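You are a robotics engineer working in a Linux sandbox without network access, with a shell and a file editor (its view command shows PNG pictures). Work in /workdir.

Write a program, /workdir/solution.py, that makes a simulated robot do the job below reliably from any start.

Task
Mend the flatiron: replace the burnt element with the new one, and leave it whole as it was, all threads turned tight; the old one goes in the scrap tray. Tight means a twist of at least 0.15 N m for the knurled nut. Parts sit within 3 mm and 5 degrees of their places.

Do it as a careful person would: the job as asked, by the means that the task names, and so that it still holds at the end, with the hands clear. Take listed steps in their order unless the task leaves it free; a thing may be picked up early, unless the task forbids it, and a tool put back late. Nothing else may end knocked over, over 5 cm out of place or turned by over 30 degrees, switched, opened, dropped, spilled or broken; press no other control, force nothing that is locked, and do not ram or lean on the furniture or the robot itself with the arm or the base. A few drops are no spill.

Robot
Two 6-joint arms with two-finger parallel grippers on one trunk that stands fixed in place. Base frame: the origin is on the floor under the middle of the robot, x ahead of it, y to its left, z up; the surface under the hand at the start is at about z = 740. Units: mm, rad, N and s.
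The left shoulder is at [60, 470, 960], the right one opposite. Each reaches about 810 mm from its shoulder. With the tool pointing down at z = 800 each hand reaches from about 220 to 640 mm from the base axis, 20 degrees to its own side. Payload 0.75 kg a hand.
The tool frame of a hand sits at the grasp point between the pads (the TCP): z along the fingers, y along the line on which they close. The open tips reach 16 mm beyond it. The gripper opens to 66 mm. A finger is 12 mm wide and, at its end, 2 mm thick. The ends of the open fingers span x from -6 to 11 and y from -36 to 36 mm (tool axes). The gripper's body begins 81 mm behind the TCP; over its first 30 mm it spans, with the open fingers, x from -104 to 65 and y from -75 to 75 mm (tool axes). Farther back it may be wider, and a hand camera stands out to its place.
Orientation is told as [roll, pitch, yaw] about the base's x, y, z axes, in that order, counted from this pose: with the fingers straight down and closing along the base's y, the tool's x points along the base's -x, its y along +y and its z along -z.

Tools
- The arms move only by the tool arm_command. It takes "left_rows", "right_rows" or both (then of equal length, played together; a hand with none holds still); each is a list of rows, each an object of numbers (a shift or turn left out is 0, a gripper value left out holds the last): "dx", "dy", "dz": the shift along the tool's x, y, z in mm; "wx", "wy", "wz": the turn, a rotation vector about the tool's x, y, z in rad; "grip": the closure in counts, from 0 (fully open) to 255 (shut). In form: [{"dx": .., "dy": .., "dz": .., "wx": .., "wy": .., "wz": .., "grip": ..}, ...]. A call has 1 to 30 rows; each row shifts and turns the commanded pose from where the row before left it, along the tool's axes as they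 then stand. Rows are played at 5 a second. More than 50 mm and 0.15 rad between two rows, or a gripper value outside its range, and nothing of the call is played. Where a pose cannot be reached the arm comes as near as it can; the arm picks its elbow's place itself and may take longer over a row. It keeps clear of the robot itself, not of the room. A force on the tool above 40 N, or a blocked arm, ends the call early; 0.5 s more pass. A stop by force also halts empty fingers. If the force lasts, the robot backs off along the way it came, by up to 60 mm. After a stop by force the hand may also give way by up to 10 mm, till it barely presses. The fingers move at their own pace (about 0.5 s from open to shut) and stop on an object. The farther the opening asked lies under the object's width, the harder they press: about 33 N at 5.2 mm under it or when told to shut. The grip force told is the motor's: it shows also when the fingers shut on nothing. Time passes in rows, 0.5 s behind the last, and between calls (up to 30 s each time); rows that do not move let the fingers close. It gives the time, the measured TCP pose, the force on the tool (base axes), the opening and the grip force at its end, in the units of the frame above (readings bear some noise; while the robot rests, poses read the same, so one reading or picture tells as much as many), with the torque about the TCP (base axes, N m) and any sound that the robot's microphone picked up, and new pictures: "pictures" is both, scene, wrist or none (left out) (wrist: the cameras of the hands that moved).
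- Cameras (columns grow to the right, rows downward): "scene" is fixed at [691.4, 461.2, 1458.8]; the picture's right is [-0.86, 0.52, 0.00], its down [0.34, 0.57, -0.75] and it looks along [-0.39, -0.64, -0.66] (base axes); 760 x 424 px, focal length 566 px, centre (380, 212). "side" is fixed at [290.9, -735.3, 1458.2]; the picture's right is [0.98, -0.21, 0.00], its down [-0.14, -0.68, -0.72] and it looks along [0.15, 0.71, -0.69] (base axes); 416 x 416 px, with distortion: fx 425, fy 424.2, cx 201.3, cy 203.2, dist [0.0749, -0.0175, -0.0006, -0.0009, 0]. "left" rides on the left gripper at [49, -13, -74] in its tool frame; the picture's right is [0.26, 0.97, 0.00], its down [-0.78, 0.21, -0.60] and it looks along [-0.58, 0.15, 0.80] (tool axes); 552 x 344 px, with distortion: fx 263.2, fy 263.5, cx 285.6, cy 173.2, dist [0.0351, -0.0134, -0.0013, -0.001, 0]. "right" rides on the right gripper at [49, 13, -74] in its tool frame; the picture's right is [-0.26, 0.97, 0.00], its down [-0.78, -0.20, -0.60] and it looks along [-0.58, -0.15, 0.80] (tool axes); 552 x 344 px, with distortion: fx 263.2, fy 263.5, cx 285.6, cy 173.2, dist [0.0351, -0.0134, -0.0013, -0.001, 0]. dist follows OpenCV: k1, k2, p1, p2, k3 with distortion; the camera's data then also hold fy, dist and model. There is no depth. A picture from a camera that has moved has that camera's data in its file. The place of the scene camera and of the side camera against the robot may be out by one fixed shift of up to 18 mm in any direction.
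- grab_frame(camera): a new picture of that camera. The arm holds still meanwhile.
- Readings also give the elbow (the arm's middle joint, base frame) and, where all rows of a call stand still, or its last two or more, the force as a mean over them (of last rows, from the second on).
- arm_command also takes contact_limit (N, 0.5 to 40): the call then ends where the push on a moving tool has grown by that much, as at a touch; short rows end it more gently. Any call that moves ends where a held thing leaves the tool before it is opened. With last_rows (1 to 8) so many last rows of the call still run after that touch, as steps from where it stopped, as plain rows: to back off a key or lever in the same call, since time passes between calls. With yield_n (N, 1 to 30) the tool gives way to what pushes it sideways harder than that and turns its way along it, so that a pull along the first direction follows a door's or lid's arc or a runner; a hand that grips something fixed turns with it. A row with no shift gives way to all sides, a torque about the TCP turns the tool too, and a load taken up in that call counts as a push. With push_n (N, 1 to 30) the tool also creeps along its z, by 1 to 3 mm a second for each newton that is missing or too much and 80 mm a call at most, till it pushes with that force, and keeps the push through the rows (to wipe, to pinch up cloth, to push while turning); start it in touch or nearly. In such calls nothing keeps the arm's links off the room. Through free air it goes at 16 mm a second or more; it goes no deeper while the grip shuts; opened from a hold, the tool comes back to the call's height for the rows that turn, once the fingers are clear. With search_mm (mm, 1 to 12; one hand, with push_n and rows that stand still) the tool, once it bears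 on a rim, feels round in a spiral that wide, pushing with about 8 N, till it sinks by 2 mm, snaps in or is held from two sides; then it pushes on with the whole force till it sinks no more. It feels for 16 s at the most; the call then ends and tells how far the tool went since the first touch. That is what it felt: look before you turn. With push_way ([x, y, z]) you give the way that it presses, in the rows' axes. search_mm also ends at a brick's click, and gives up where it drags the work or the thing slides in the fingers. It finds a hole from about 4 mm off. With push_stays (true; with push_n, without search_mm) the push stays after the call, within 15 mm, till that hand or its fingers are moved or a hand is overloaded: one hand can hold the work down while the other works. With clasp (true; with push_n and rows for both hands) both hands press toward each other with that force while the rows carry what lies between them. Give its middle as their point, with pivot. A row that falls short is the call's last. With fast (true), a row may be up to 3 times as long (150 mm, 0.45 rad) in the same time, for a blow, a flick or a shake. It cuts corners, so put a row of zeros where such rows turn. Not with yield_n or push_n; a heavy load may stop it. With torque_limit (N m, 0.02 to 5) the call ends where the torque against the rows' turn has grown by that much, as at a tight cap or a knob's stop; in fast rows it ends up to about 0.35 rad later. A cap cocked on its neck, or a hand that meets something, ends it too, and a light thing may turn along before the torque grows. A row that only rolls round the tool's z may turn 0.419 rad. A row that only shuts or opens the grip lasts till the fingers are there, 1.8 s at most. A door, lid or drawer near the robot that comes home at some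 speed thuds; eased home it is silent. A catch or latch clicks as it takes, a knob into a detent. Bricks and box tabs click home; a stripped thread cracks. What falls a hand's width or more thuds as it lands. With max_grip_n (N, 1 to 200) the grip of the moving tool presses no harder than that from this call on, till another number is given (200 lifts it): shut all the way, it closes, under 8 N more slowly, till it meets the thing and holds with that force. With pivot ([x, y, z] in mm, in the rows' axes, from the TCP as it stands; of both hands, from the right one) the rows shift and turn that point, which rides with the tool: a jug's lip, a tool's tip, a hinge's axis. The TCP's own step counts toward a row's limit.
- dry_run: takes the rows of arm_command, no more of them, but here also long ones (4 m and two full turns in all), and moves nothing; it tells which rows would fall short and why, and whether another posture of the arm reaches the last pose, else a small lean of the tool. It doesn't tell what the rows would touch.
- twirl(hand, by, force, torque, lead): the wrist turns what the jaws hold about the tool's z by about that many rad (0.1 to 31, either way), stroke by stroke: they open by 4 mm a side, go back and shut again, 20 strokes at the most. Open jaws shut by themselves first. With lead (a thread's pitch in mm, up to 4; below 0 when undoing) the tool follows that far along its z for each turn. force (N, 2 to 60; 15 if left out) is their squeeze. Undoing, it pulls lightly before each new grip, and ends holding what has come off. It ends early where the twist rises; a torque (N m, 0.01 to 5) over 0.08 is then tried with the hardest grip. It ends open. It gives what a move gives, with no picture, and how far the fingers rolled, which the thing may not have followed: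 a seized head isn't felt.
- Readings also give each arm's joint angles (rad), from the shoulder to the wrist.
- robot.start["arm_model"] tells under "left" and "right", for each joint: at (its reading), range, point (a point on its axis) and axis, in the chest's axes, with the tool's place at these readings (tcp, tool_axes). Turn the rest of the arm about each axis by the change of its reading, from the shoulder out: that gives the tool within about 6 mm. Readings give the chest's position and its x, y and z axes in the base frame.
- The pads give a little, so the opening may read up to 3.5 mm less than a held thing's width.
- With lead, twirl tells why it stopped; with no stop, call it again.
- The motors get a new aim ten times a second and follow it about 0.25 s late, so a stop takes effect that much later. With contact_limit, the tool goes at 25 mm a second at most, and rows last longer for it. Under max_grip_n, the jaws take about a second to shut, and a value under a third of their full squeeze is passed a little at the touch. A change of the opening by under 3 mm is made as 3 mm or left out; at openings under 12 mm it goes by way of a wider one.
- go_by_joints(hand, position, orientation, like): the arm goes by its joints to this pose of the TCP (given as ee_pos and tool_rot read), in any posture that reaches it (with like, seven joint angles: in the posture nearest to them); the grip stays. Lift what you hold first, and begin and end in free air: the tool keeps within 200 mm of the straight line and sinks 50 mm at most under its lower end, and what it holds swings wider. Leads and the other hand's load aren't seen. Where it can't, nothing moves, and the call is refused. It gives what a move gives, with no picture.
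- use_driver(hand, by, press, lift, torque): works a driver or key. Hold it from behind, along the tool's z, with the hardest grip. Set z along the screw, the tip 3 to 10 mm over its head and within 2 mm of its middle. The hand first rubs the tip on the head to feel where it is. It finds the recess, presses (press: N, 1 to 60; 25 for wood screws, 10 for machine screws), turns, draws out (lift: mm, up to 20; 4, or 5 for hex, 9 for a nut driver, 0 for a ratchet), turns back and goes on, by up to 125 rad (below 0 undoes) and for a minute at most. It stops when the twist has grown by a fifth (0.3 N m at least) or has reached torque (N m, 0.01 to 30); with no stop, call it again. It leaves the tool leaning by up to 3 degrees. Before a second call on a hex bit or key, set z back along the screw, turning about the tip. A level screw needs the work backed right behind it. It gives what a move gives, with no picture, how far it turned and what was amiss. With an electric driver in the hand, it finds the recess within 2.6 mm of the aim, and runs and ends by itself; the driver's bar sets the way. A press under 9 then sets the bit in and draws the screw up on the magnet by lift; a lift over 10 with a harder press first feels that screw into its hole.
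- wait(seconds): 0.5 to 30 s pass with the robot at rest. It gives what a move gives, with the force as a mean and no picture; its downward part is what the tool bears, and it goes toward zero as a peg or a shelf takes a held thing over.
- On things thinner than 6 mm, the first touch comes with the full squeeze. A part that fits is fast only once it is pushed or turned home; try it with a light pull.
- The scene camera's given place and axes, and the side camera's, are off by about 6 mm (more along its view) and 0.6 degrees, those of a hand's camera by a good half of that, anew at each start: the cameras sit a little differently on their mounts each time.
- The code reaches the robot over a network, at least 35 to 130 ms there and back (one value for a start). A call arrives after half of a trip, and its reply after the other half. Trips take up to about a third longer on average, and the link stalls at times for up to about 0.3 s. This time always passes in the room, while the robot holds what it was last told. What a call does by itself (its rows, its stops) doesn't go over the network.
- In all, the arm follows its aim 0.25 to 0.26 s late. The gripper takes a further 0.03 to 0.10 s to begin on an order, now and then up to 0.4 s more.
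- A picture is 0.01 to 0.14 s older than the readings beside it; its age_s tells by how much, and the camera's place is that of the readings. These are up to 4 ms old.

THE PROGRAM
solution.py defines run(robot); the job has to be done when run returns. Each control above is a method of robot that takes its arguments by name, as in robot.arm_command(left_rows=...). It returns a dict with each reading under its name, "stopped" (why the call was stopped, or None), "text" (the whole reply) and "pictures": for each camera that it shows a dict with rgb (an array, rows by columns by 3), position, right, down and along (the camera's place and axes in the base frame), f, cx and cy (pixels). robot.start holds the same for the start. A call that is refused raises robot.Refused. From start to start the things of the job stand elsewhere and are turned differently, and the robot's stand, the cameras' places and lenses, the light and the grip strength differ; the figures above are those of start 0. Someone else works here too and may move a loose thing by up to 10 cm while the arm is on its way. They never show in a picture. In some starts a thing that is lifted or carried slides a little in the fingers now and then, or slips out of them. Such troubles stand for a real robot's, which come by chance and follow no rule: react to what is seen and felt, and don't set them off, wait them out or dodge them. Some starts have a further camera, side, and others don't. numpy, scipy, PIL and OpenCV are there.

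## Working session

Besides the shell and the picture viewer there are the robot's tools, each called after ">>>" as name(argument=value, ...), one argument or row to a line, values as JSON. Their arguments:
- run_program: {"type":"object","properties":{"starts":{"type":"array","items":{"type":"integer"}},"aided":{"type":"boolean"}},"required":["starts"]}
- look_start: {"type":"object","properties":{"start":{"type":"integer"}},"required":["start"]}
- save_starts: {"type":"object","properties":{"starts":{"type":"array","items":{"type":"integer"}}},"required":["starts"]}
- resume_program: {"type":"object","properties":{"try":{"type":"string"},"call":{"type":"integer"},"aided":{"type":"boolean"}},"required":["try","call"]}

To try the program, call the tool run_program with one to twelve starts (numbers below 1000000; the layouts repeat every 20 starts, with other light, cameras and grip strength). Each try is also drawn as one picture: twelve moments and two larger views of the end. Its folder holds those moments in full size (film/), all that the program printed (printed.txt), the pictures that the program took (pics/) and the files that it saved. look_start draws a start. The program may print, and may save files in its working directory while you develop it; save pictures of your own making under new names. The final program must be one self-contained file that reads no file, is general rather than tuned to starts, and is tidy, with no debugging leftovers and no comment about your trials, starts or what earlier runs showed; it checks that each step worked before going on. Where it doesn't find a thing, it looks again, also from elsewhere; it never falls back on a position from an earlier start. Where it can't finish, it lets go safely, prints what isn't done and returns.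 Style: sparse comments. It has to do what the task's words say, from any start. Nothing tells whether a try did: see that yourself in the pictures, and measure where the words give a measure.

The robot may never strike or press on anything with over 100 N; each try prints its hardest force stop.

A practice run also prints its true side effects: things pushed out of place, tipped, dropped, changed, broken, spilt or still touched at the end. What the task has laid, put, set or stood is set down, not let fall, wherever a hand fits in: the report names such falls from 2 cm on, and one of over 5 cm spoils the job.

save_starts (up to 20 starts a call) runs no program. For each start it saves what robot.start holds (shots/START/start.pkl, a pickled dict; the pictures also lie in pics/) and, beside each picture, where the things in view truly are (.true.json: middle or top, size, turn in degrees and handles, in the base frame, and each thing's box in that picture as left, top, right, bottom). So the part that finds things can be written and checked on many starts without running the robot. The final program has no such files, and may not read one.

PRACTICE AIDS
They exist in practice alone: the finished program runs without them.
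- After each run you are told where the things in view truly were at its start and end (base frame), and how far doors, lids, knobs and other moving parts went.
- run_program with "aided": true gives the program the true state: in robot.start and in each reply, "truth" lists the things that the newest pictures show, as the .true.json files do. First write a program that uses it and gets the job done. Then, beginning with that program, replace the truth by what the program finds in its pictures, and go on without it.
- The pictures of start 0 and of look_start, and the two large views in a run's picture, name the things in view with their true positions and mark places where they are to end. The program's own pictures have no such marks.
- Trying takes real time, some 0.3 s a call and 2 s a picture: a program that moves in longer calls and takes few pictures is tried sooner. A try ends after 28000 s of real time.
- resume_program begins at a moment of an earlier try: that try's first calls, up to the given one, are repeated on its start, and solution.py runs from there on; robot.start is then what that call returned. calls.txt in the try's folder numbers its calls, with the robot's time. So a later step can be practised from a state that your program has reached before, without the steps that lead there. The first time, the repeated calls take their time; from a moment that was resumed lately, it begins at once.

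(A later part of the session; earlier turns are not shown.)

View /workdir/tmp/scenes0.png

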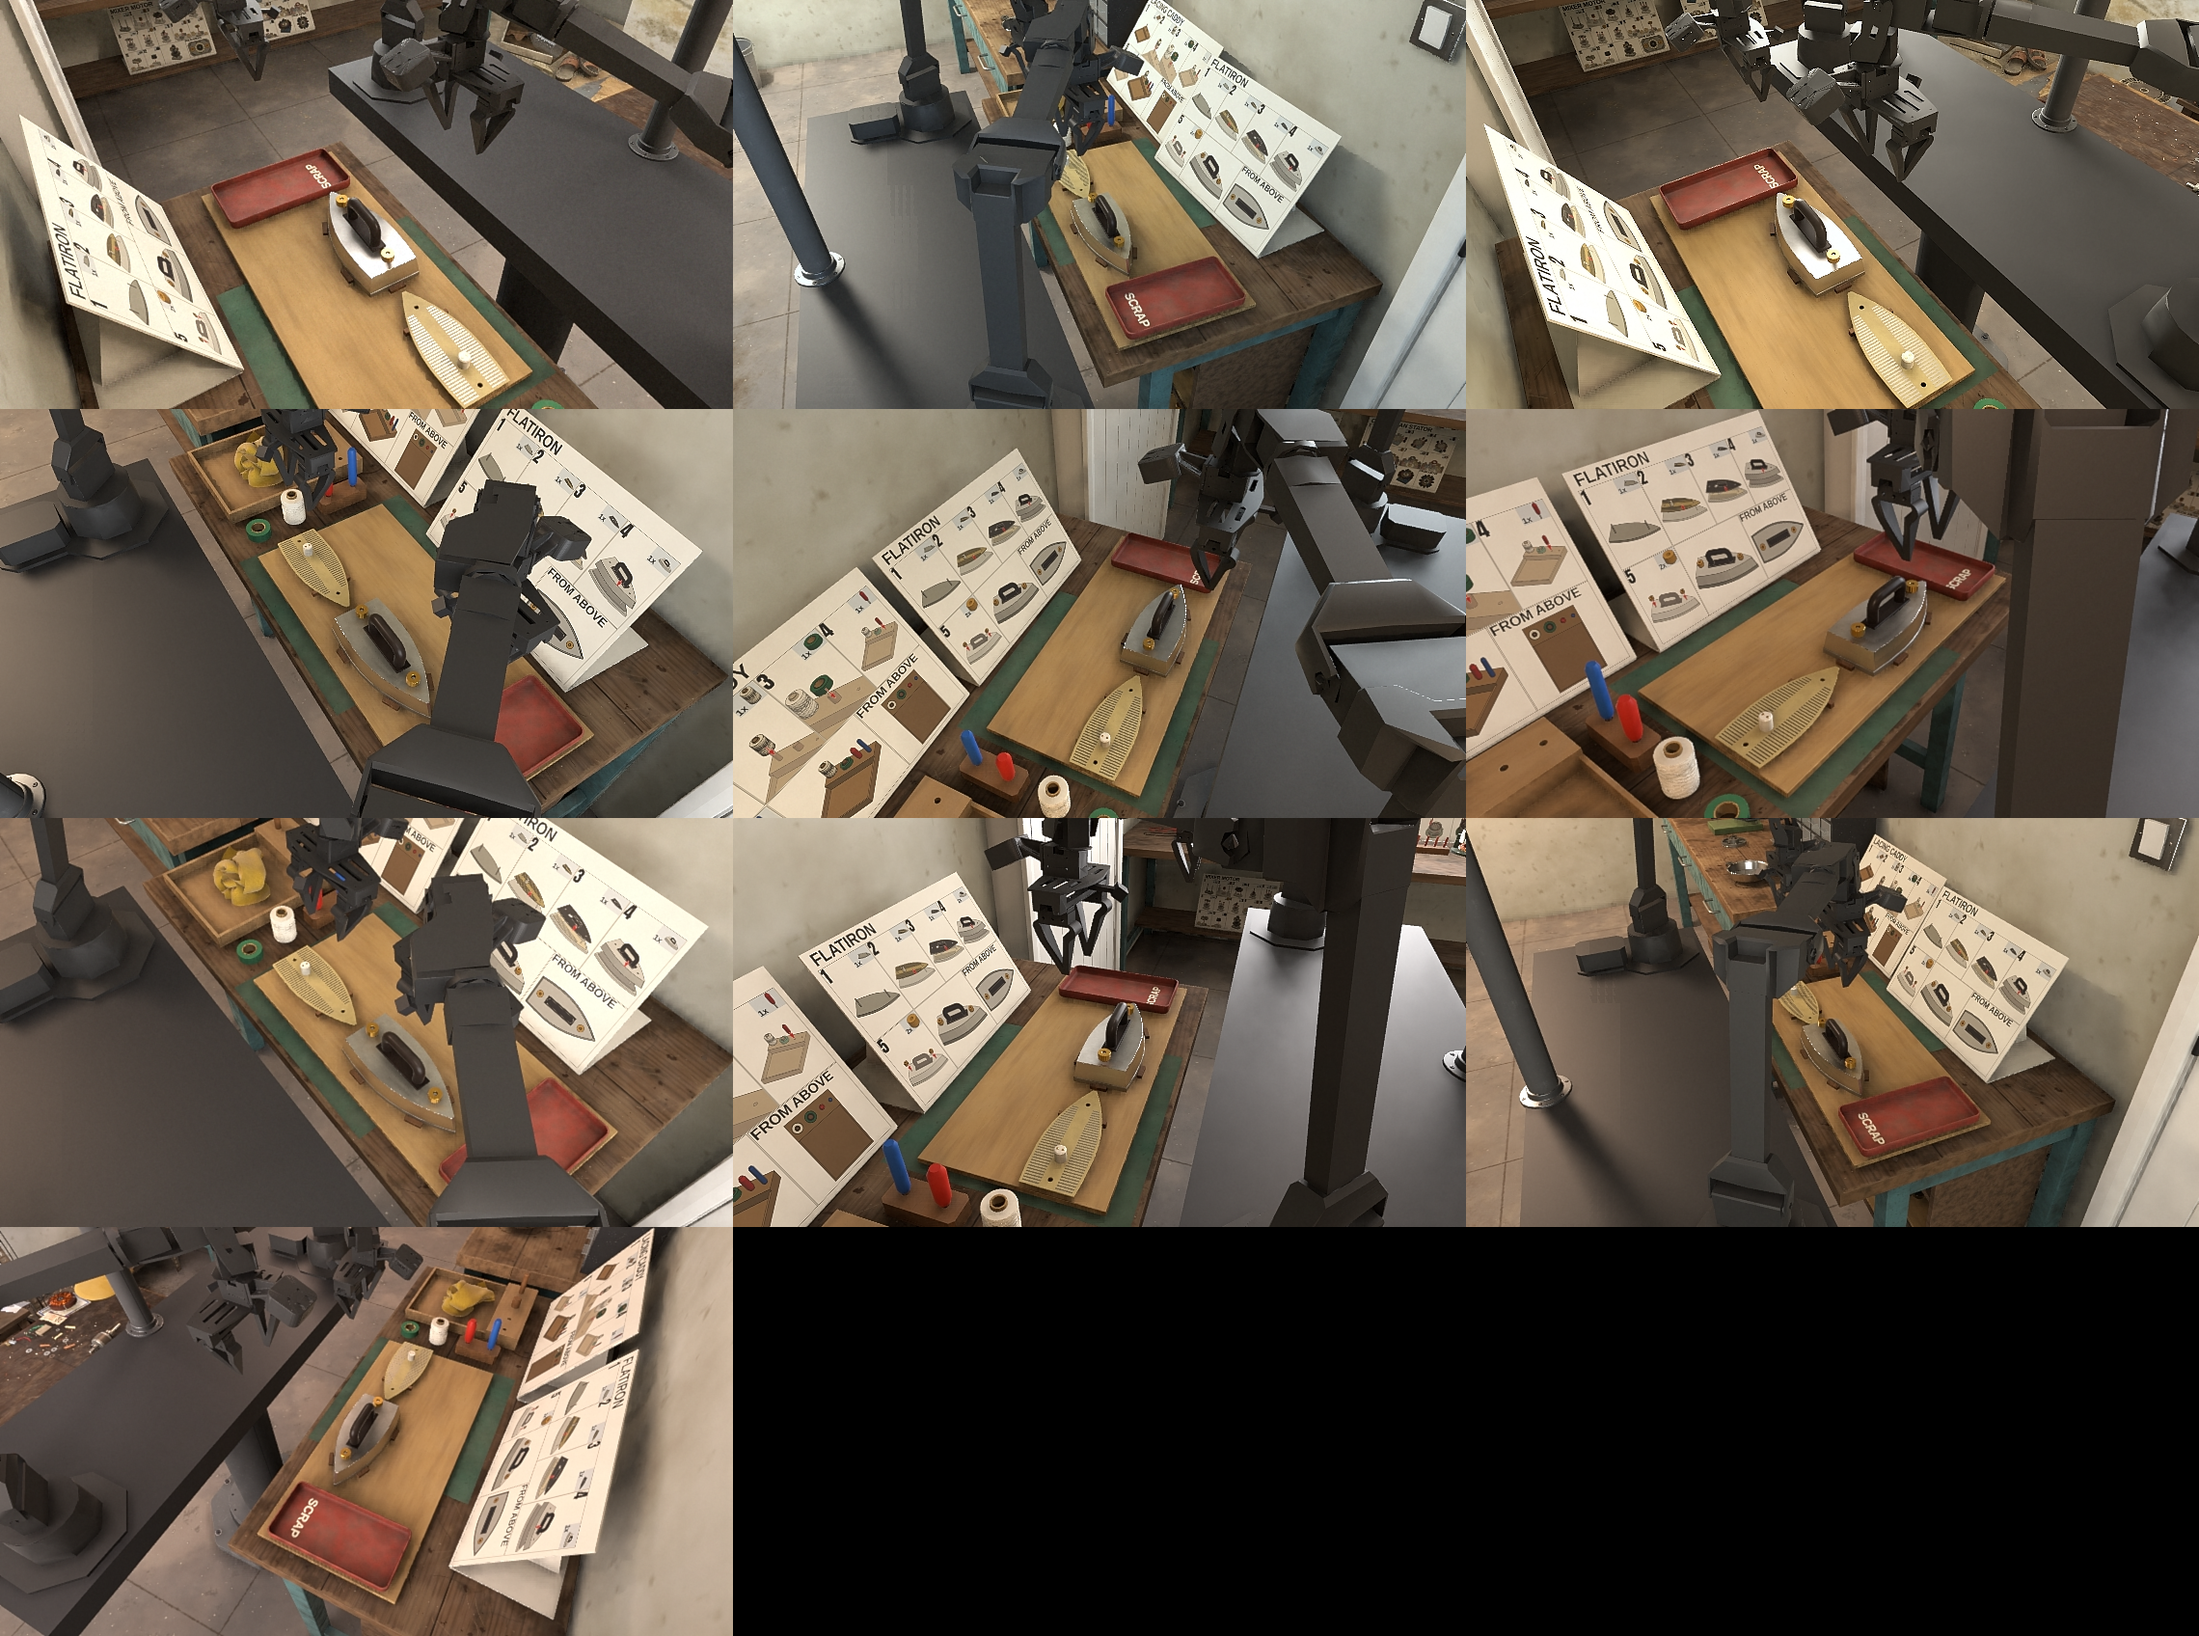

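View /workdir/tmp/scenes1.png

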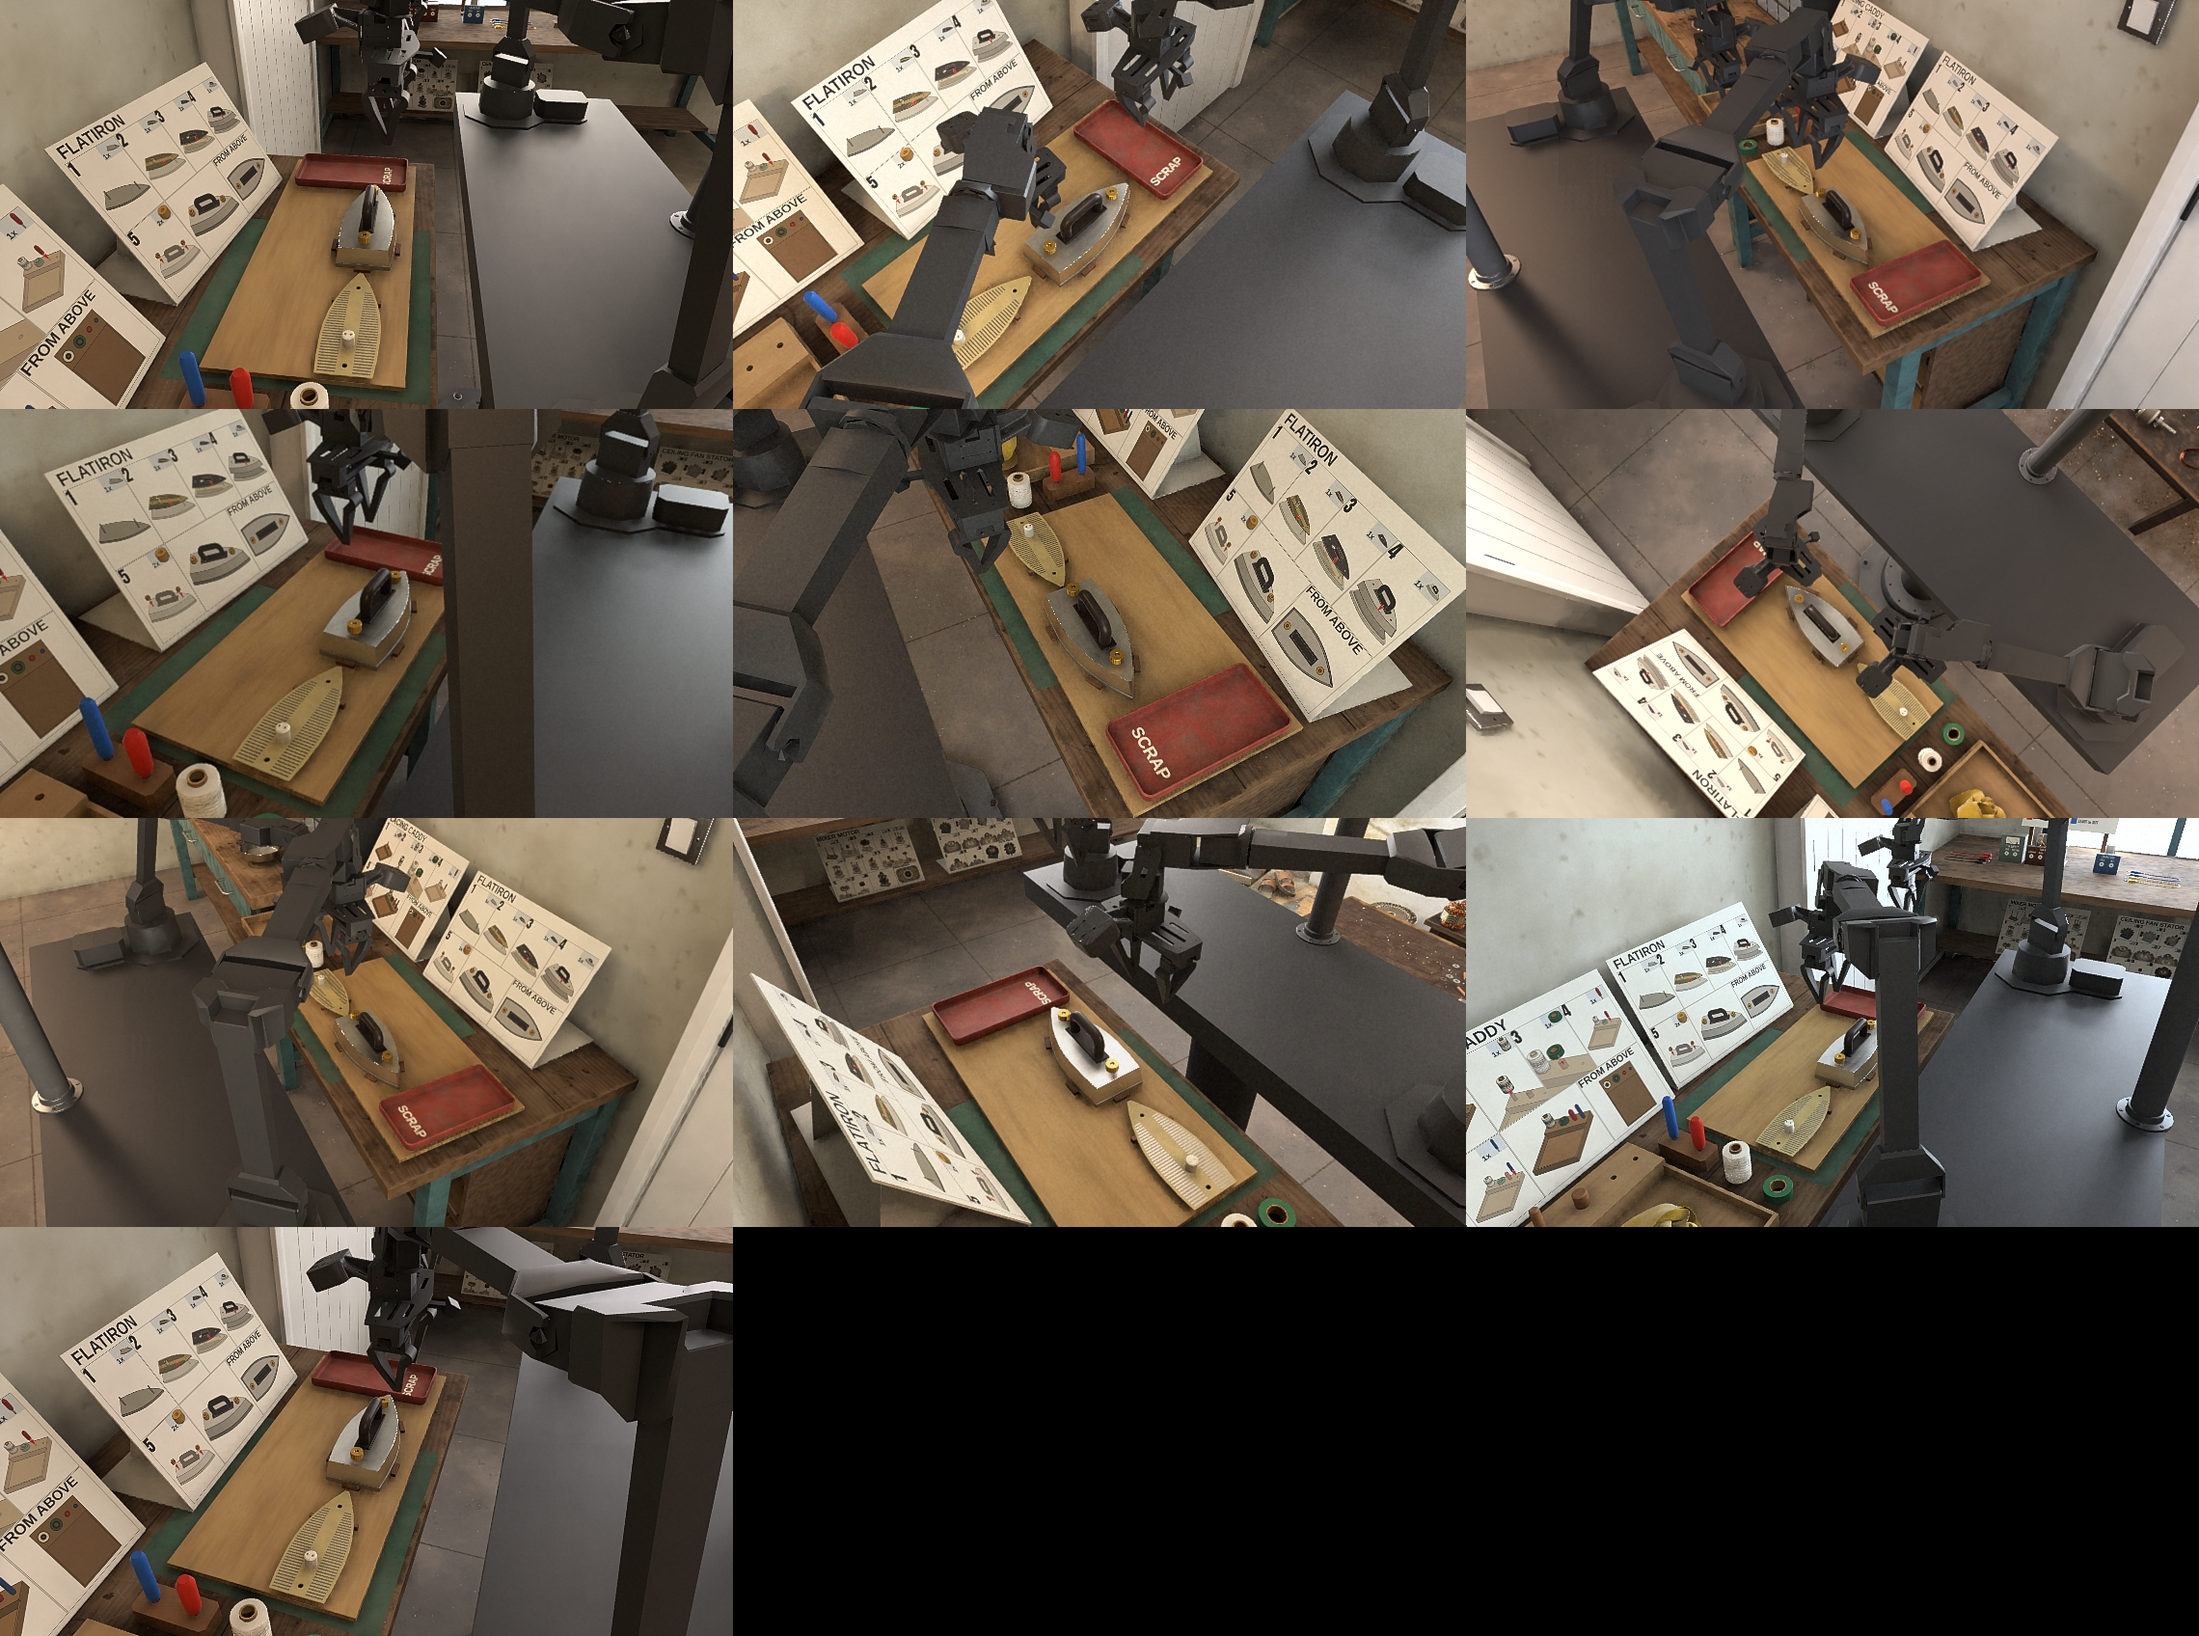

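```bash
cd /workdir; python3 -c "
import cv2,numpy as np
a=cv2.imread('shots/14/pics/000_scene.png')[0:330,460:760]
b=cv2.imread('shots/5/pics/000_scene.png')[0:330,90:390]
cv2.imwrite('tmp/a.png',cv2.resize(np.hstack([a,b]),None,fx=2.5,fy=2.5,interpolation=cv2.INTER_CUBIC))
"
```

```text
(no output)
```

View /workdir/tmp/a.png

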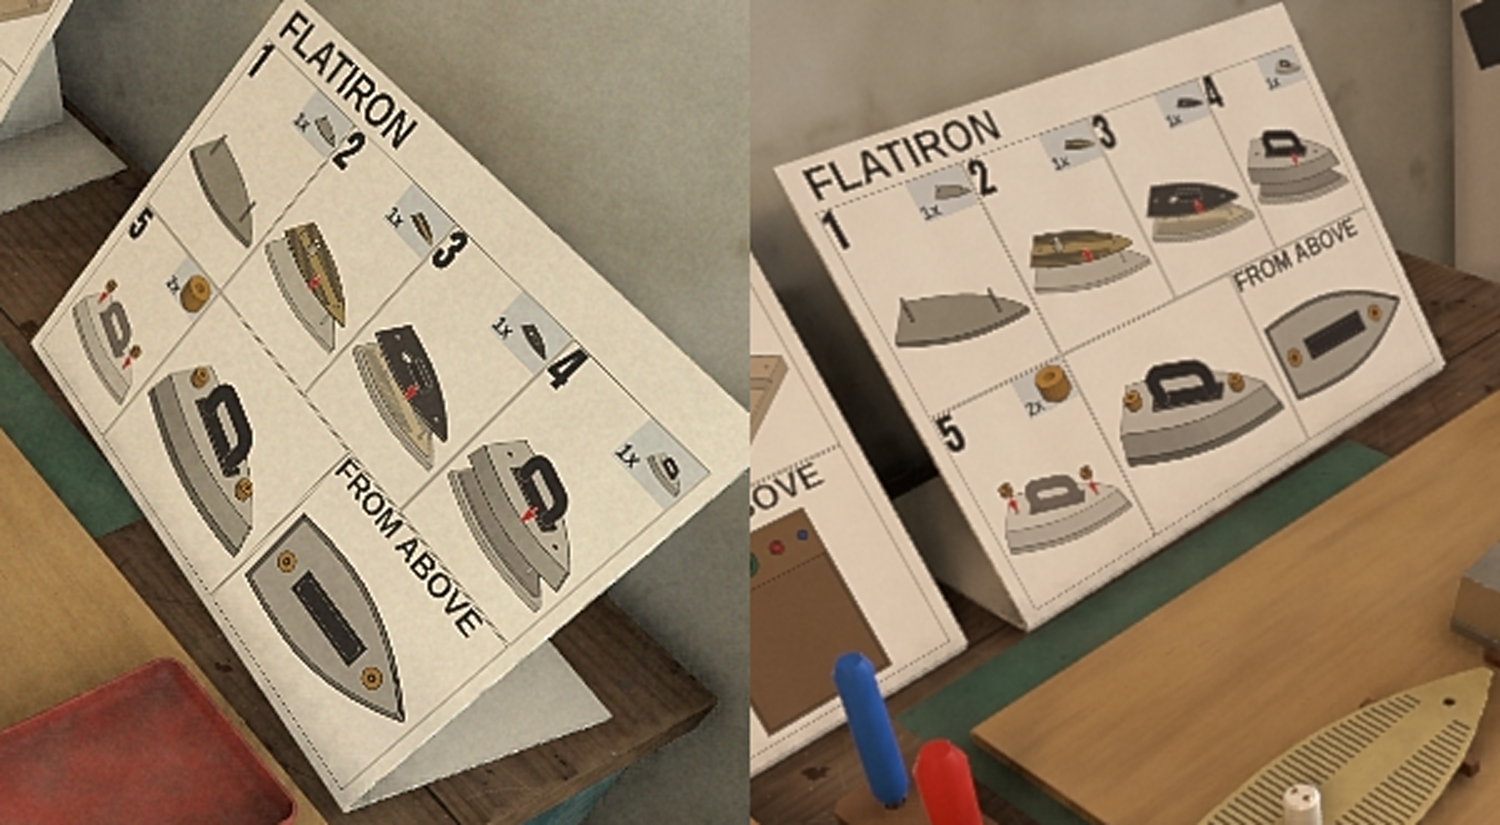

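```bash
mkdir -p /workdir/dev; cd /workdir; cat > dev/base0.py <<'EOF'
import math, pickle, time
import numpy as np, cv2
from scipy.spatial.transform import Rotation as Rot
R0 = np.diag([-1.0, 1.0, -1.0])
def rpy(r): return Rot.from_euler('xyz', r).as_matrix() @ R0
def torpy(R): return Rot.from_matrix(R @ R0).as_euler('xyz')
LOG=[]
class Arm:
    def __init__(s, robot, side):
        s.r=robot; s.side=side; s.take(robot.start); s.cp=s.p.copy(); s.cR=s.R.copy()
    def take(s, d):
        s.d=d
        s.p=np.array(d[s.side+'_ee_pos'],float); s.R=rpy(d[s.side+'_tool_rot'])
    def rows(s,p,R,step=40,astep=0.14,nmin=1):
        p=np.array(p,float)
        rv=Rot.from_matrix(s.cR.T@R).as_rotvec()
        n=max(nmin,int(math.ceil(max(np.linalg.norm(p-s.cp)/step,np.linalg.norm(rv)/astep))))
        out=[]; d=(p-s.cp)/n; Rk=s.cR
        for i in range(n):
            l=Rk.T@d
            out.append(dict(dx=l[0],dy=l[1],dz=l[2],wx=rv[0]/n,wy=rv[1]/n,wz=rv[2]/n))
            Rk=Rk@Rot.from_rotvec(rv/n).as_matrix()
        s.cp=p; s.cR=R
        return [{k:float(v) for k,v in r.items()} for r in out]
    def cmd(s,rows,**k):
        d=s.r.arm_command(**{s.side+'_rows':rows},**k); s.take(d)
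        LOG.append(dict(side=s.side,cp=s.cp.copy(),cR=s.cR.copy(),d=d))
        return d
    def go(s,p,R,step=40,**k):
        d=s.cmd(s.rows(p,R,step),**k)
        s.show(); return d
    def show(s):
        d=s.d
        print(s.side,'t',d['t'],'cmd',np.round(s.cp,1),'err',np.round(s.p-s.cp,1),'rot err',np.round(np.degrees(Rot.from_matrix(s.R@s.cR.T).as_rotvec()),2),'F',d[s.side+'_force'],'T',d[s.side+'_torque'],'w',d[s.side+'_gripper_width'],d['stopped'])
def dump(): pickle.dump(LOG,open('log.pkl','wb'))
def truth(d,name):
    t=d['truth']; t=t['things'] if isinstance(t,dict) else t
    return [x for x in t if x['name']==name]
EOF
cat > dev/e1.py <<'EOF'
def run(robot):
    print(robot.start.get('truth'))
    L=Arm(robot,'left'); R=Arm(robot,'right')
    D=rpy([0,0,0])
    d=L.go([260,330,1050],D); print(d['text']); print({k:v for k,v in d.items() if k not in('text','pictures')})
    for i in range(2):
        L.cmd([{}]); L.show()
    for p,r in [([300,-100,950],[0,0,0]),([340,-100,900],[0,0,0]),([360,-102,850],[0,0,0]),([360,-102,830],[0,0,0]),([360,-102,900],[0,0,0]),([330,-30,900],[0,0,0]),([360,-150,900],[0,0,1.57]),([360,-102,850],[0,0,1.57]),([360,-102,900],[0,0,0.8]),([300,-102,900],[0,0.3,0.0]),([400,-240,850],[0,0,0.0]),([330,-330,1000],[0,0,0.0])]:
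        d=R.go(p,rpy(r),pictures='wrist')
    for p,r in [([300,200,950],[0,0,0]),([330,230,870],[0,0,0]),([360,250,820],[0,0,0]),([360,250,820],[0,0,-1.57]),([360,130,860],[0,0,-1.57]),([360,53,850],[0,0,-1.57]),([360,53,850],[0,0,0]),([360,153,950],[0,0,0])]:
        d=L.go(p,rpy(r),pictures='wrist')
    for i in range(8):
        L.go(L.cp+[1,0,0],L.cR)
    for i in range(8):
        L.go(L.cp+[-1,0,0],L.cR)
    for i in range(8):
        L.go(L.cp+[0,1,0],L.cR)
    for i in range(8):
        L.go(L.cp+[0,0,1],L.cR)
    for i in range(8):
        L.go(L.cp+[0,0,-1],L.cR)
    d=L.cmd([{'grip':255}],pictures='wrist'); L.show()
    d=L.cmd([{'grip':170}],pictures='wrist'); L.show()
    d=robot.grab_frame(camera='left'); print({k:v for k,v in d.items() if k not in('pictures',)})
    print(robot.dry_run(left_rows=[{'dx':-400,'dy':-300}]))
    dump()
EOF
cat dev/base0.py dev/e1.py > solution.py
```

```text
(no output)
```

>>> run_program(
  starts=[1],
  aided=true,
)

```text
start 1: the program ran to its end; ended at 70 s after 67 calls; force stops 1, the hardest at 45 N; side effects: none; picture: runs/002_start1/film.png
truly, at the start (base frame, mm): new element middle [360.0, 206.0, 773.0], turned -90.0 degrees; iron cover middle [360.0, -38.0, 804.0], turned -90.0 degrees; knurled nut middle [360.0, -102.0, 802.0], turned -90.0 degrees; knurled nut middle [360.0, 53.0, 802.0], turned -90.0 degrees; scrap top [420.0, -243.0, 756.0], turned -90.0 degrees; sole plate middle [360.0, -39.0, 779.0], turned -90.0 degrees; iron repair board middle [420.0, 0.0, 751.0], turned -90.0 degrees; scrap tray middle [420.0, -243.0, 763.0], turned -90.0 degrees; thread cop middle [390.0, 375.0, 775.0], turned -90.0 degrees; binding tape roll middle [308.0, 375.0, 750.0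], turned -90.0 degrees; wedge pusher middle [472.0, 375.0, 791.0], turned -90.0 degrees; coil drift middle [532.0, 375.0, 803.0], turned -90.0 degrees
truly, at the end (base frame, mm): new element middle [360.0, 206.0, 773.0], turned -90.0 degrees; iron cover middle [361.0, -37.0, 804.0], turned -90.0 degrees; knurled nut middle [361.0, -101.0, 802.0], turned -90.0 degrees; knurled nut middle [361.0, 54.0, 802.0], turned -90.0 degrees; scrap top [420.0, -243.0, 756.0], turned -90.0 degrees; sole plate middle [361.0, -38.0, 779.0], turned -90.0 degrees; iron repair board middle [420.0, 0.0, 751.0], turned -90.0 degrees; thread cop middle [390.0, 375.0, 775.0], turned -90.0 degrees; wedge pusher middle [472.0, 375.0, 791.0], turned -90.0 degrees; scrap tray middle [420.0, -243.0, 763.0], turned -90.0 degrees; binding tape roll middle [308.0, 375.0, 750.0], turned -90.0 degrees; coil drift middle [532.0, 375.0, 803.0], turned -90.0 degrees; tool stand middle [502.0, 375.0, 754.0], turned -90.0 degrees; flatiron leaflet middle [713.0, 24.0, 873.0], turned -84.0 degrees; duster middle [403.0, 563.0, 771.0], its own corners [[386.0, 565.0, 751.0], [421.0, 477.0, 764.0], [403.0, 604.0, 767.0], [433.0, 662.0, 768.0]], 18% lying open; caddy middle [430.0, 550.0, 790.0], turned -90.0 degrees
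ed; short by 357.0 mm and 0.0 rad; no clear posture reaches the last pose from here)', 'truth': [{'name': 'new element', 'centre': [360.0, 206.0, 773.0], 'size': [207.0, 90.0, 22.0], 'yaw': -90.0, 'tilt': 0, 'foot_top_z': [762.0, 784.0]}, {'name': 'iron cover', 'centre': [361.0, -37.0, 804.0], 'size': [230.0, 106.0, 83.0], 'yaw': -90.0, 'tilt': 0, 'foot_top_z': [762.0, 846.0]}, {'name': 'knurled nut', 'centre': [361.0, -101.0, 802.0], 'size': [22.0, 22.0, 16.0], 'yaw': -90.0, 'tilt': 0, 'foot_top_z': [794.0, 810.0]}, {'name': 'knurled nut', 'centre': [361.0, 54.0, 802.0], 'size': [22.0, 22.0, 16.0], 'yaw': -90.0, 'tilt': 0, 'foot_top_z': [794.0, 810.0]}, {'name': 'scrap', 'top': [420.0, -243.0, 756.0], 'size': [119.0, 244.0], 'yaw': -90.0}, {'name': 'sole plate', 'centre': [361.0, -38.0, 779.0], 'size': [233.0, 108.0, 55.0], 'yaw': -90.0, 'tilt': 0, 'foot_top_z': [752.0, 807.0]}, {'name': 'iron repair board', 'centre': [420.0, 0.0, 751.0], 'size': [620.0, 290.0, 22.0], 'yaw': -90.0, 'tilt': 0, 'foot_top_z': [740.0, 762.0]}, {'name': 'thread cop', 'centre': [390.0, 375.0, 775.0], 'size': [44.0, 44.0, 70.0], 'yaw': -90.0, 'tilt': 0, 'foot_top_z': [740.0, 810.0]}, {'name': 'wedge pusher', 'centre': [472.0, 375.0, 791.0], 'size': [24.0, 24.0, 95.0], 'yaw': -90.0, 'tilt': 0, 'foot_top_z': [744.0, 839.0]}, {'name': 'scrap tray', 'centre': [420.0, -243.0, 763.0], 'size': [125.0, 250.0, 22.0], 'yaw': -90.0, 'tilt': 0, 'foot_top_z': [752.0, 774.0]}, {'name': 'binding tape roll', 'centre': [308.0, 375.0, 750.0], 'size': [50.0, 50.0, 20.0], 'yaw': -90.0, 'tilt': 0, 'foot_top_z': [740.0, 760.0]}, {'name': 'coil drift', 'centre': [532.0, 375.0, 803.0], 'size': [18.0, 18.0, 118.0], 'yaw': -90.0, 'tilt': 0, 'foot_top_z': [744.0, 862.0]}, {'name': 'tool stand', 'centre': [502.0, 375.0,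 754.0], 'size': [46.0, 110.0, 28.0], 'yaw': -90.0, 'tilt': 0, 'foot_top_z': [740.0, 768.0]}, {'name': 'flatiron leaflet', 'centre': [713.0, 24.0, 873.0], 'size': [420.0, 193.0, 265.0], 'yaw': -84.0, 'tilt': 0, 'foot_top_z': [740.0, 1005.0]}, {'name': 'duster', 'centre': [403.0, 563.0, 771.0], 'corners': [[354.0, 508.0, 749.0], [421.0, 477.0, 764.0], [483.0, 605.0, 755.0], [407.0, 658.0, 752.0]], 'top_z': 813.0, 'own_corners': [[386.0, 565.0, 751.0], [421.0, 477.0, 764.0], [403.0, 604.0, 767.0], [433.0, 662.0, 768.0]], 'lies_open': 0.18}, {'name': 'caddy', 'centre': [430.0, 550.0, 790.0], 'size': [240.0, 320.0, 100.0], 'yaw': -90.0, 'tilt': 0, 'foot_top_z': [740.0, 840.0]}], 'pictures': {}}
```

```bash
cd /workdir; ls runs/002_start1 runs/002_start1/pics | head -70; cut -c1-400 runs/002_start1/printed.txt; head -5 runs/002_start1/calls.txt
```

```text
runs/002_start1:
calls.txt
film
film.png
log.pkl
pics
printed.txt
solution.py

runs/002_start1/pics:
000_left.json
000_left.png
000_right.json
000_right.png
000_scene.json
000_scene.png
000_side.json
000_side.png
004_right.json
004_right.png
006_right.json
006_right.png
007_right.json
007_right.png
008_right.json
008_right.png
009_right.json
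009_right.png
010_right.json
010_right.png
012_right.json
012_right.png
013_right.json
013_right.png
014_right.json
014_right.png
016_right.json
016_right.png
017_right.json
017_right.png
018_right.json
018_right.png
020_left.json
020_left.png
021_left.json
021_left.png
022_left.json
022_left.png
023_left.json
023_left.png
025_left.json
025_left.png
026_left.json
026_left.png
027_left.json
027_left.png
029_left.json
029_left.png
076_left.json
076_left.png
077_left.json
077_left.png
078_left.json
078_left.png
[{'name': 'new element', 'centre': [360.0, 206.0, 773.0], 'size': [207.0, 90.0, 22.0], 'yaw': -90.0, 'tilt': 0, 'foot_top_z': [762.0, 784.0]}, {'name': 'iron cover', 'centre': [360.0, -38.0, 804.0], 'size': [230.0, 106.0, 83.0], 'yaw': -90.0, 'tilt': 0, 'foot_top_z': [762.0, 846.0]}, {'name': 'knurled nut', 'centre': [360.0, -102.0, 802.0], 'size': [22.0, 22.0, 16.0], 'yaw': -90.0, 'tilt': 0, 'foo
left t 1.8 cmd [ 260.  330. 1050.] err [ 0.9 -1.9 -0.1] rot err [-0.4   0.17  0.12] F [2.5, -2.2, 0.8] T [0.09, 0.03, -0.01] w 66.0 None
t: 1.8
left_ee_pos: [260.9, 328.1, 1049.9]
left_tool_rot: [-0.007, 0.003, 0.002]
left_force: [2.5, -2.2, 0.8]
left_torque: [0.09, 0.03, -0.01]
left_gripper_width: 66.0
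left_grip_force: 0.0
left_joint angles: [0.609, -0.374, 0.0, 1.981, 0.007, 1.532, 0.609]
left_elbow: [16.1, 500.9, 1261.1]
right_ee_pos: [257.4, -129.3, 1103.0]
right_tool_rot: [-0.01, 0.01, 0.0]
right_force: [-1.4, -2.8, -1.7]
right_torque: [0.09, -0.09, -0.01]
right_gripper_width: 66.0
right_grip_force: 0.0
right_joint angles: [1.044, 0.143, 0.0, 1.246, 0.003, 1.768, 1.044]
right_elbow: [111.0, -381.9, 1248.1]
left joints allow a turn about the tool's z of: [3.665, -2.443]
chest position: [0.0, -0.1, 960.0]
chest axes: [[1.0, 0.0, 0.0], [0.0, 1.0, 0.0], [0.0, 0.0, 1.0]]
{'stopped': None, 't': 1.8, 'left_ee_pos': [260.9, 328.1, 1049.9], 'left_tool_rot': [-0.007, 0.003, 0.002], 'left_force': [2.5, -2.2, 0.8], 'left_torque': [0.09, 0.03, -0.01], 'left_gripper_width': 66.0, 'left_grip_force': 0.0, 'left_joint angles': [0.609, -0.374, 0.0, 1.981, 0.007, 1.532, 0.609], 'left_elbow': [16.1, 500.9, 1261.1], 'right_ee_pos': [257.4, -129.3, 1103.0], 'right_tool_rot': [-0.0
left t 2.6 cmd [ 260.  330. 1050.] err [ 0.5 -1.3 -0.2] rot err [-0.4   0.17  0.12] F [2.4, -2.7, 1.0] T [0.09, 0.04, -0.02] w 66.0 None
left t 3.4 cmd [ 260.  330. 1050.] err [ 0.5 -1.3 -0.2] rot err [-0.4   0.17  0.12] F [3.1, -2.4, 2.4] T [0.05, 0.03, -0.01] w 66.0 None
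right t 5.0 cmd [ 300. -100.  950.] err [1.1 1.2 5.8] rot err [ 0.29 -0.11  0.11] F [0.4, 0.6, 1.4] T [-0.13, 0.03, 0.01] w 66.0 None
right t 6.1 cmd [ 340. -100.  900.] err [-0.6 -1.7  1.7] rot err [-0.23  0.29  0.06] F [-2.2, -3.1, 0.2] T [-0.11, 0.06, 0.06] w 66.0 None
right t 7.1 cmd [ 360. -102.  850.] err [-2.6  2.1 11.5] rot err [ 0.52 -0.11  0.97] F [-5.2, -5.4, 12.7] T [0.18, 0.15, 0.11] w 65.3 None
right t 8.3 cmd [ 360. -102.  830.] err [ 0.6  5.  31.1] rot err [ 1.51 -0.89  2.42] F [-2.9, -4.0, 6.5] T [0.3, -0.01, 0.1] w 65.6 stopped in row 1 (right hand): the force on the tool passed its limit at 45 N (the readings are from after the stop); the commanded pose is now the measured one
right t 9.3 cmd [ 360. -102.  900.] err [-1.7  1.6 19.2] rot err [ 0.69 -0.16  2.01] F [-0.3, 0.8, -2.4] T [0.04, -0.07, -0.01] w 66.0 None
right t 10.3 cmd [330. -30. 900.] err [-6.2  2.3 33.8] rot err [ 1.68 -1.05  2.42] F [-3.1, -5.4, -1.0] T [0.12, -0.06, 0.02] w 66.0 None
right t 13.3 cmd [ 360. -150.  900.] err [ 1.4  4.5 23.5] rot err [ 1.1  -0.5   1.94] F [3.9, 3.9, -1.1] T [-0.12, 0.07, 0.01] w 66.0 None
right t 14.3 cmd [ 360. -102.  850.] err [-2.1  3.5 32.7] rot err [ 1.62 -0.77  2.11] F [-2.7, -4.1, 0.3] T [-0.1, 0.14, -0.02] w 66.0 None
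right t 16.1 cmd [ 360. -102.  900.] err [-1.7  2.5 19.8] rot err [ 0.87 -0.42  2.35] F [0.2, 1.2, -2.0] T [0.02, -0.1, 0.01] w 66.0 None
right t 18.1 cmd [ 300. -102.  900.] err [ 0.5  3.8 26.7] rot err [ 1.74 -1.33  2.59] F [1.6, 3.7, 0.2] T [0.07, -0.14, 0.02] w 66.0 None
right t 19.8 cmd [ 400. -240.  850.] err [ 4.7  8.4 22.3] rot err [1.72 0.26 1.83] F [4.2, 3.2, -1.0] T [-0.02, 0.13, -0.05] w 66.0 None
right t 21.4 cmd [ 330. -330. 1000.] err [ 7.4  1.8 19.5] rot err [ 2.13 -0.76  2.13] F [2.1, 0.5, -0.8] T [0.07, -0.11, -0.02] w 66.0 None
left t 23.0 cmd [300. 200. 950.] err [-1.5  1.8 -0.6] rot err [-0.23  0.52  0.06] F [-2.9, 3.5, -0.3] T [0.03, 0.07, 0.02] w 66.0 None
left t 24.2 cmd [330. 230. 870.] err [ 1.2 -3.6  3.7] rot err [-0.8  -0.23  0.17] F [0.8, 0.1, 1.9] T [0.03, 0.07, 0.0] w 66.0 None
left t 25.2 cmd [360. 250. 820.] err [ 1.2 -4.1  2.9] rot err [-0.57 -0.12  0.11] F [-0.3, 0.0, 1.6] T [0.07, 0.05, -0.03] w 66.0 None
left t 28.2 cmd [360. 250. 820.] err [ 0.7 -3.4  1.4] rot err [-0.52  0.11  0.23] F [-0.5, -0.1, 2.2] T [0.06, 0.13, 0.08] w 66.0 None
left t 29.6 cmd [360. 130. 860.] err [-1.2  0.4  0.4] rot err [-0.17  0.23 -0.06] F [-2.7, 3.0, -0.4] T [-0.08, -0.03, 0.02] w 66.0 None
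left t 30.6 cmd [360.  53. 850.] err [-1.   0.7  0.1] rot err [ 0.    0.17 -0.23] F [-3.2, 4.9, -0.5] T [-0.07, 0.0, 0.02] w 66.0 None
left t 33.8 cmd [360.  53. 850.] err [-15.4  -5.9  -0.6] rot err [ 0.87  1.57 -4.88] F [-12.4, 11.0, 11.5] T [-0.45, -0.16, -0.54] w 63.9 None
left t 35.2 cmd [360. 153. 950.] err [ 3.2 -4.  -7.6] rot err [0.11 0.57 0.23] F [2.7, -4.3, -0.4] T [-0.05, -0.05, 0.04] w 66.0 None
left t 36.0 cmd [361. 153. 950.] err [ 1.5 -3.4 -7.6] rot err [0.29 0.8  0.11] F [3.1, -3.8, -0.4] T [-0.11, -0.06, 0.02] w 66.0 None
left t 36.8 cmd [362. 153. 950.] err [ 0.6 -3.1 -7.6] rot err [ 0.29  0.8  -0.  ] F [3.0, -2.6, -1.4] T [-0.11, -0.07, 0.03] w 66.0 None
left t 37.6 cmd [363. 153. 950.] err [-0.2 -2.4 -7.5] rot err [ 0.4   0.92 -0.  ] F [1.4, -1.6, -1.4] T [-0.08, -0.06, 0.02] w 66.0 None
left t 38.4 cmd [364. 153. 950.] err [-1.3 -2.  -7.5] rot err [ 0.4   0.92 -0.  ] F [-1.2, 0.7, -2.0] T [-0.06, -0.06, 0.0] w 66.0 None
left t 39.2 cmd [365. 153. 950.] err [-1.5 -1.4 -7.7] rot err [ 0.4   0.92 -0.  ] F [-1.1, 1.1, -2.4] T [-0.08, -0.11, 0.03] w 66.0 None
left t 40.0 cmd [366. 153. 950.] err [-0.7 -1.  -5.8] rot err [ 0.29  0.8  -0.  ] F [-2.1, 1.9, -1.2] T [-0.09, -0.04, 0.0] w 66.0 None
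left t 40.8 cmd [367. 153. 950.] err [-1.2 -0.5 -5.7] rot err [ 0.29  0.8  -0.  ] F [-1.0, 1.7, -1.9] T [-0.06, -0.08, 0.02] w 66.0 None
left t 41.6 cmd [368. 153. 950.] err [-1.4 -0.8 -5.1] rot err [ 0.23  0.69 -0.  ] F [-2.0, 2.5, -0.9] T [-0.08, -0.08, 0.01] w 66.0 None
left t 42.4 cmd [367. 153. 950.] err [ 0.1 -0.5 -4.7] rot err [ 0.23  0.69 -0.  ] F [-2.2, 1.4, -0.9] T [-0.04, -0.02, 0.02] w 66.0 None
left t 43.2 cmd [366. 153. 950.] err [ 1.1 -0.5 -4.6] rot err [ 0.23  0.69 -0.  ] F [-0.2, -0.2, -0.3] T [0.01, 0.02, 0.03] w 66.0 None
left t 44.0 cmd [365. 153. 950.] err [ 2.2 -0.5 -4.6] rot err [ 0.23  0.69 -0.  ] F [0.5, -1.7, -0.2] T [0.04, 0.02, 0.02] w 66.0 None
left t 44.8 cmd [364. 153. 950.] err [ 2.9 -0.8 -4.6] rot err [0.23 0.69 0.11] F [3.4, -2.5, -0.5] T [0.07, 0.08, -0.07] w 66.0 None
left t 45.6 cmd [363. 153. 950.] err [ 2.5 -1.2 -5.9] rot err [ 0.29  0.8  -0.  ] F [4.6, -3.8, 0.6] T [0.08, 0.07, 0.0] w 66.0 None
left t 46.4 cmd [362. 153. 950.] err [ 2.5 -1.7 -6.2] rot err [ 0.4   0.92 -0.  ] F [4.4, -4.9, 0.2] T [0.07, 0.1, -0.03] w 66.0 None
left t 47.2 cmd [361. 153. 950.] err [ 1.9 -1.8 -7. ] rot err [ 0.52  1.03 -0.  ] F [5.0, -4.1, 0.5] T [0.06, 0.08, 0.02] w 66.0 None
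left t 48.0 cmd [360. 153. 950.] err [ 2.3 -1.1 -6.3] rot err [0.4  0.92 0.11] F [4.8, -4.3, 0.2] T [0.04, 0.11, 0.0] w 66.0 None
left t 48.8 cmd [360. 154. 950.] err [ 2.2 -2.  -6.8] rot err [0.4  0.92 0.11] F [5.0, -5.1, 0.1] T [0.06, 0.08, 0.02] w 66.0 None
left t 49.6 cmd [360. 155. 950.] err [ 1.9 -2.7 -6.2] rot err [0.4  0.92 0.11] F [4.0, -4.6, 0.0] T [0.05, 0.09, -0.01] w 66.0 None
left t 50.4 cmd [360. 156. 950.] err [ 1.1 -3.  -6.9] rot err [0.4  0.92 0.11] F [4.6, -5.3, 0.2] T [0.05, 0.08, -0.03] w 66.0 None
left t 51.2 cmd [360. 157. 950.] err [ 1.5 -3.1 -7.1] rot err [ 0.4   0.92 -0.  ] F [5.0, -4.2, 0.8] T [0.09, 0.1, 0.03] w 66.0 None
left t 52.0 cmd [360. 158. 950.] err [ 1.1 -3.1 -6.1] rot err [ 0.4   0.92 -0.  ] F [3.7, -3.9, 0.0] T [0.04, 0.05, 0.0] w 66.0 None
left t 52.8 cmd [360. 159. 950.] err [ 1.3 -2.6 -6.5] rot err [ 0.4   0.92 -0.  ] F [5.1, -4.7, -0.2] T [0.06, 0.1, 0.02] w 66.0 None
left t 53.6 cmd [360. 160. 950.] err [ 1.5 -3.2 -6.8] rot err [ 0.4   0.92 -0.  ] F [4.0, -5.1, 1.3] T [0.07, 0.08, 0.03] w 66.0 None
left t 54.4 cmd [360. 161. 950.] err [ 0.8 -2.6 -7. ] rot err [ 0.4   0.92 -0.  ] F [5.1, -5.1, -0.1] T [0.06, 0.05, 0.04] w 66.0 None
left t 55.2 cmd [360. 161. 951.] err [ 0.8 -2.6 -8. ] rot err [ 0.4   0.92 -0.  ] F [3.9, -3.1, 0.2] T [0.04, -0.02, -0.01] w 66.0 None
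left t 56.0 cmd [360. 161. 952.] err [ 0.8 -2.6 -8.8] rot err [ 0.4   0.92 -0.  ] F [2.5, -2.0, -1.9] T [-0.09, -0.09, 0.01] w 66.0 None
left t 56.8 cmd [360. 161. 953.] err [ 0.4 -2.3 -9.3] rot err [ 0.52  1.03 -0.  ] F [2.1, -2.2, -1.6] T [-0.07, -0.07, -0.02] w 66.0 None
left t 57.6 cmd [360. 161. 954.] err [ -0.1  -1.4 -10.4] rot err [ 0.69  1.2  -0.01] F [0.4, -1.4, -2.0] T [-0.08, -0.06, 0.02] w 66.0 None
left t 58.4 cmd [360. 161. 955.] err [ -0.1  -1.4 -11.4] rot err [ 0.69  1.2  -0.01] F [1.9, -0.6, -2.7] T [-0.06, -0.06, -0.02] w 66.0 None
left t 59.2 cmd [360. 161. 956.] err [ -0.5  -1.1 -11.1] rot err [ 0.8   1.32 -0.01] F [0.5, 0.3, -2.4] T [-0.07, -0.07, -0.02] w 66.0 None
left t 60.0 cmd [360. 161. 957.] err [ -0.9  -0.6 -11.6] rot err [ 0.8   1.32 -0.01] F [0.2, -1.3, -3.0] T [-0.06, -0.1, -0.02] w 66.0 None
left t 60.8 cmd [360. 161. 958.] err [ -0.5  -0.7 -11.5] rot err [ 0.8   1.32 -0.01] F [0.6, -1.0, -3.2] T [-0.1, -0.07, 0.02] w 66.0 None
left t 61.6 cmd [360. 161. 957.] err [-0.7 -1.  -9.2] rot err [ 0.8   1.32 -0.01] F [1.9, -0.3, -2.2] T [0.02, 0.0, 0.02] w 66.0 None
left t 62.4 cmd [360. 161. 956.] err [-0.7 -1.  -8.2] rot err [ 0.8   1.2  -0.01] F [1.5, -2.4, -0.7] T [0.08, 0.07, -0.02] w 66.0 None
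left t 63.1 cmd [360. 161. 955.] err [-0.2 -1.5 -7.2] rot err [ 0.57  1.09 -0.01] F [2.2, -2.1, -1.1] T [0.1, 0.06, 0.01] w 66.0 None
left t 64.0 cmd [360. 161. 954.] err [ 0.1 -1.8 -6.5] rot err [ 0.52  1.03 -0.  ] F [2.4, -2.1, 0.0] T [0.09, 0.05, 0.0] w 66.0 None
left t 64.8 cmd [360. 161. 953.] err [ 0.6 -2.3 -5.7] rot err [ 0.29  0.8  -0.  ] F [3.7, -3.0, -0.2] T [0.06, 0.07, 0.02] w 66.0 None
left t 65.6 cmd [360. 161. 952.] err [ 1.  -2.7 -4.8] rot err [ 0.17  0.69 -0.  ] F [3.5, -3.3, 0.6] T [0.01, 0.07, -0.02] w 66.0 None
left t 66.4 cmd [360. 161. 951.] err [ 1.5 -3.  -3.7] rot err [ 0.11  0.63 -0.  ] F [2.6, -3.9, 0.9] T [0.12, 0.08, 0.03] w 66.0 None
left t 67.2 cmd [360. 161. 950.] err [ 0.9 -2.5 -4.5] rot err [ 0.17  0.69 -0.  ] F [3.9, -3.9, 0.8] T [0.08, 0.1, -0.01] w 66.0 None
left t 68.3 cmd [360. 161. 950.] err [ 0.8 -2.5 -4.5] rot err [ 0.17  0.69 -0.  ] F [2.2, -1.9, -0.5] T [-0.06, 0.1, 0.04] w 0.0 None
left t 69.4 cmd [360. 161. 950.] err [ 0.8 -2.5 -4.5] rot err [ 0.17  0.69 -0.  ] F [2.4, -2.3, 0.1] T [0.03, 0.07, 0.0] w 22.1 None
{'stopped': None, 'text': 'taken', 'taken': '', 'truth': [{'name': 'new element', 'centre': [360.0, 206.0, 773.0], 'size': [207.0, 90.0, 22.0], 'yaw': -90.0, 'tilt': 0, 'foot_top_z': [762.0, 784.0]}, {'name': 'iron cover', 'centre': [361.0, -37.0, 804.0], 'size': [230.0, 106.0, 83.0], 'yaw': -90.0, 'tilt': 0, 'foot_top_z': [762.0, 846.0]}, {'name': 'knurled nut', 'centre': [361.0, -101.0, 802.0], 
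{'stopped': None, 'text': 'left hand would fall short: row 1 (row 1: the arm is stretched; short by 357.0 mm and 0.0 rad; no clear posture reaches the last pose from here)', 'left hand would fall short': 'row 1 (row 1: the arm is stretched; short by 357.0 mm and 0.0 rad; no clear posture reaches the last pose from here)', 'truth': [{'name': 'new element', 'centre': [360.0, 206.0, 773.0], 'size': [
1 1.8 s arm_command
2 2.6 s arm_command
3 3.4 s arm_command
4 5.0 s arm_command
5 6.1 s arm_command
```

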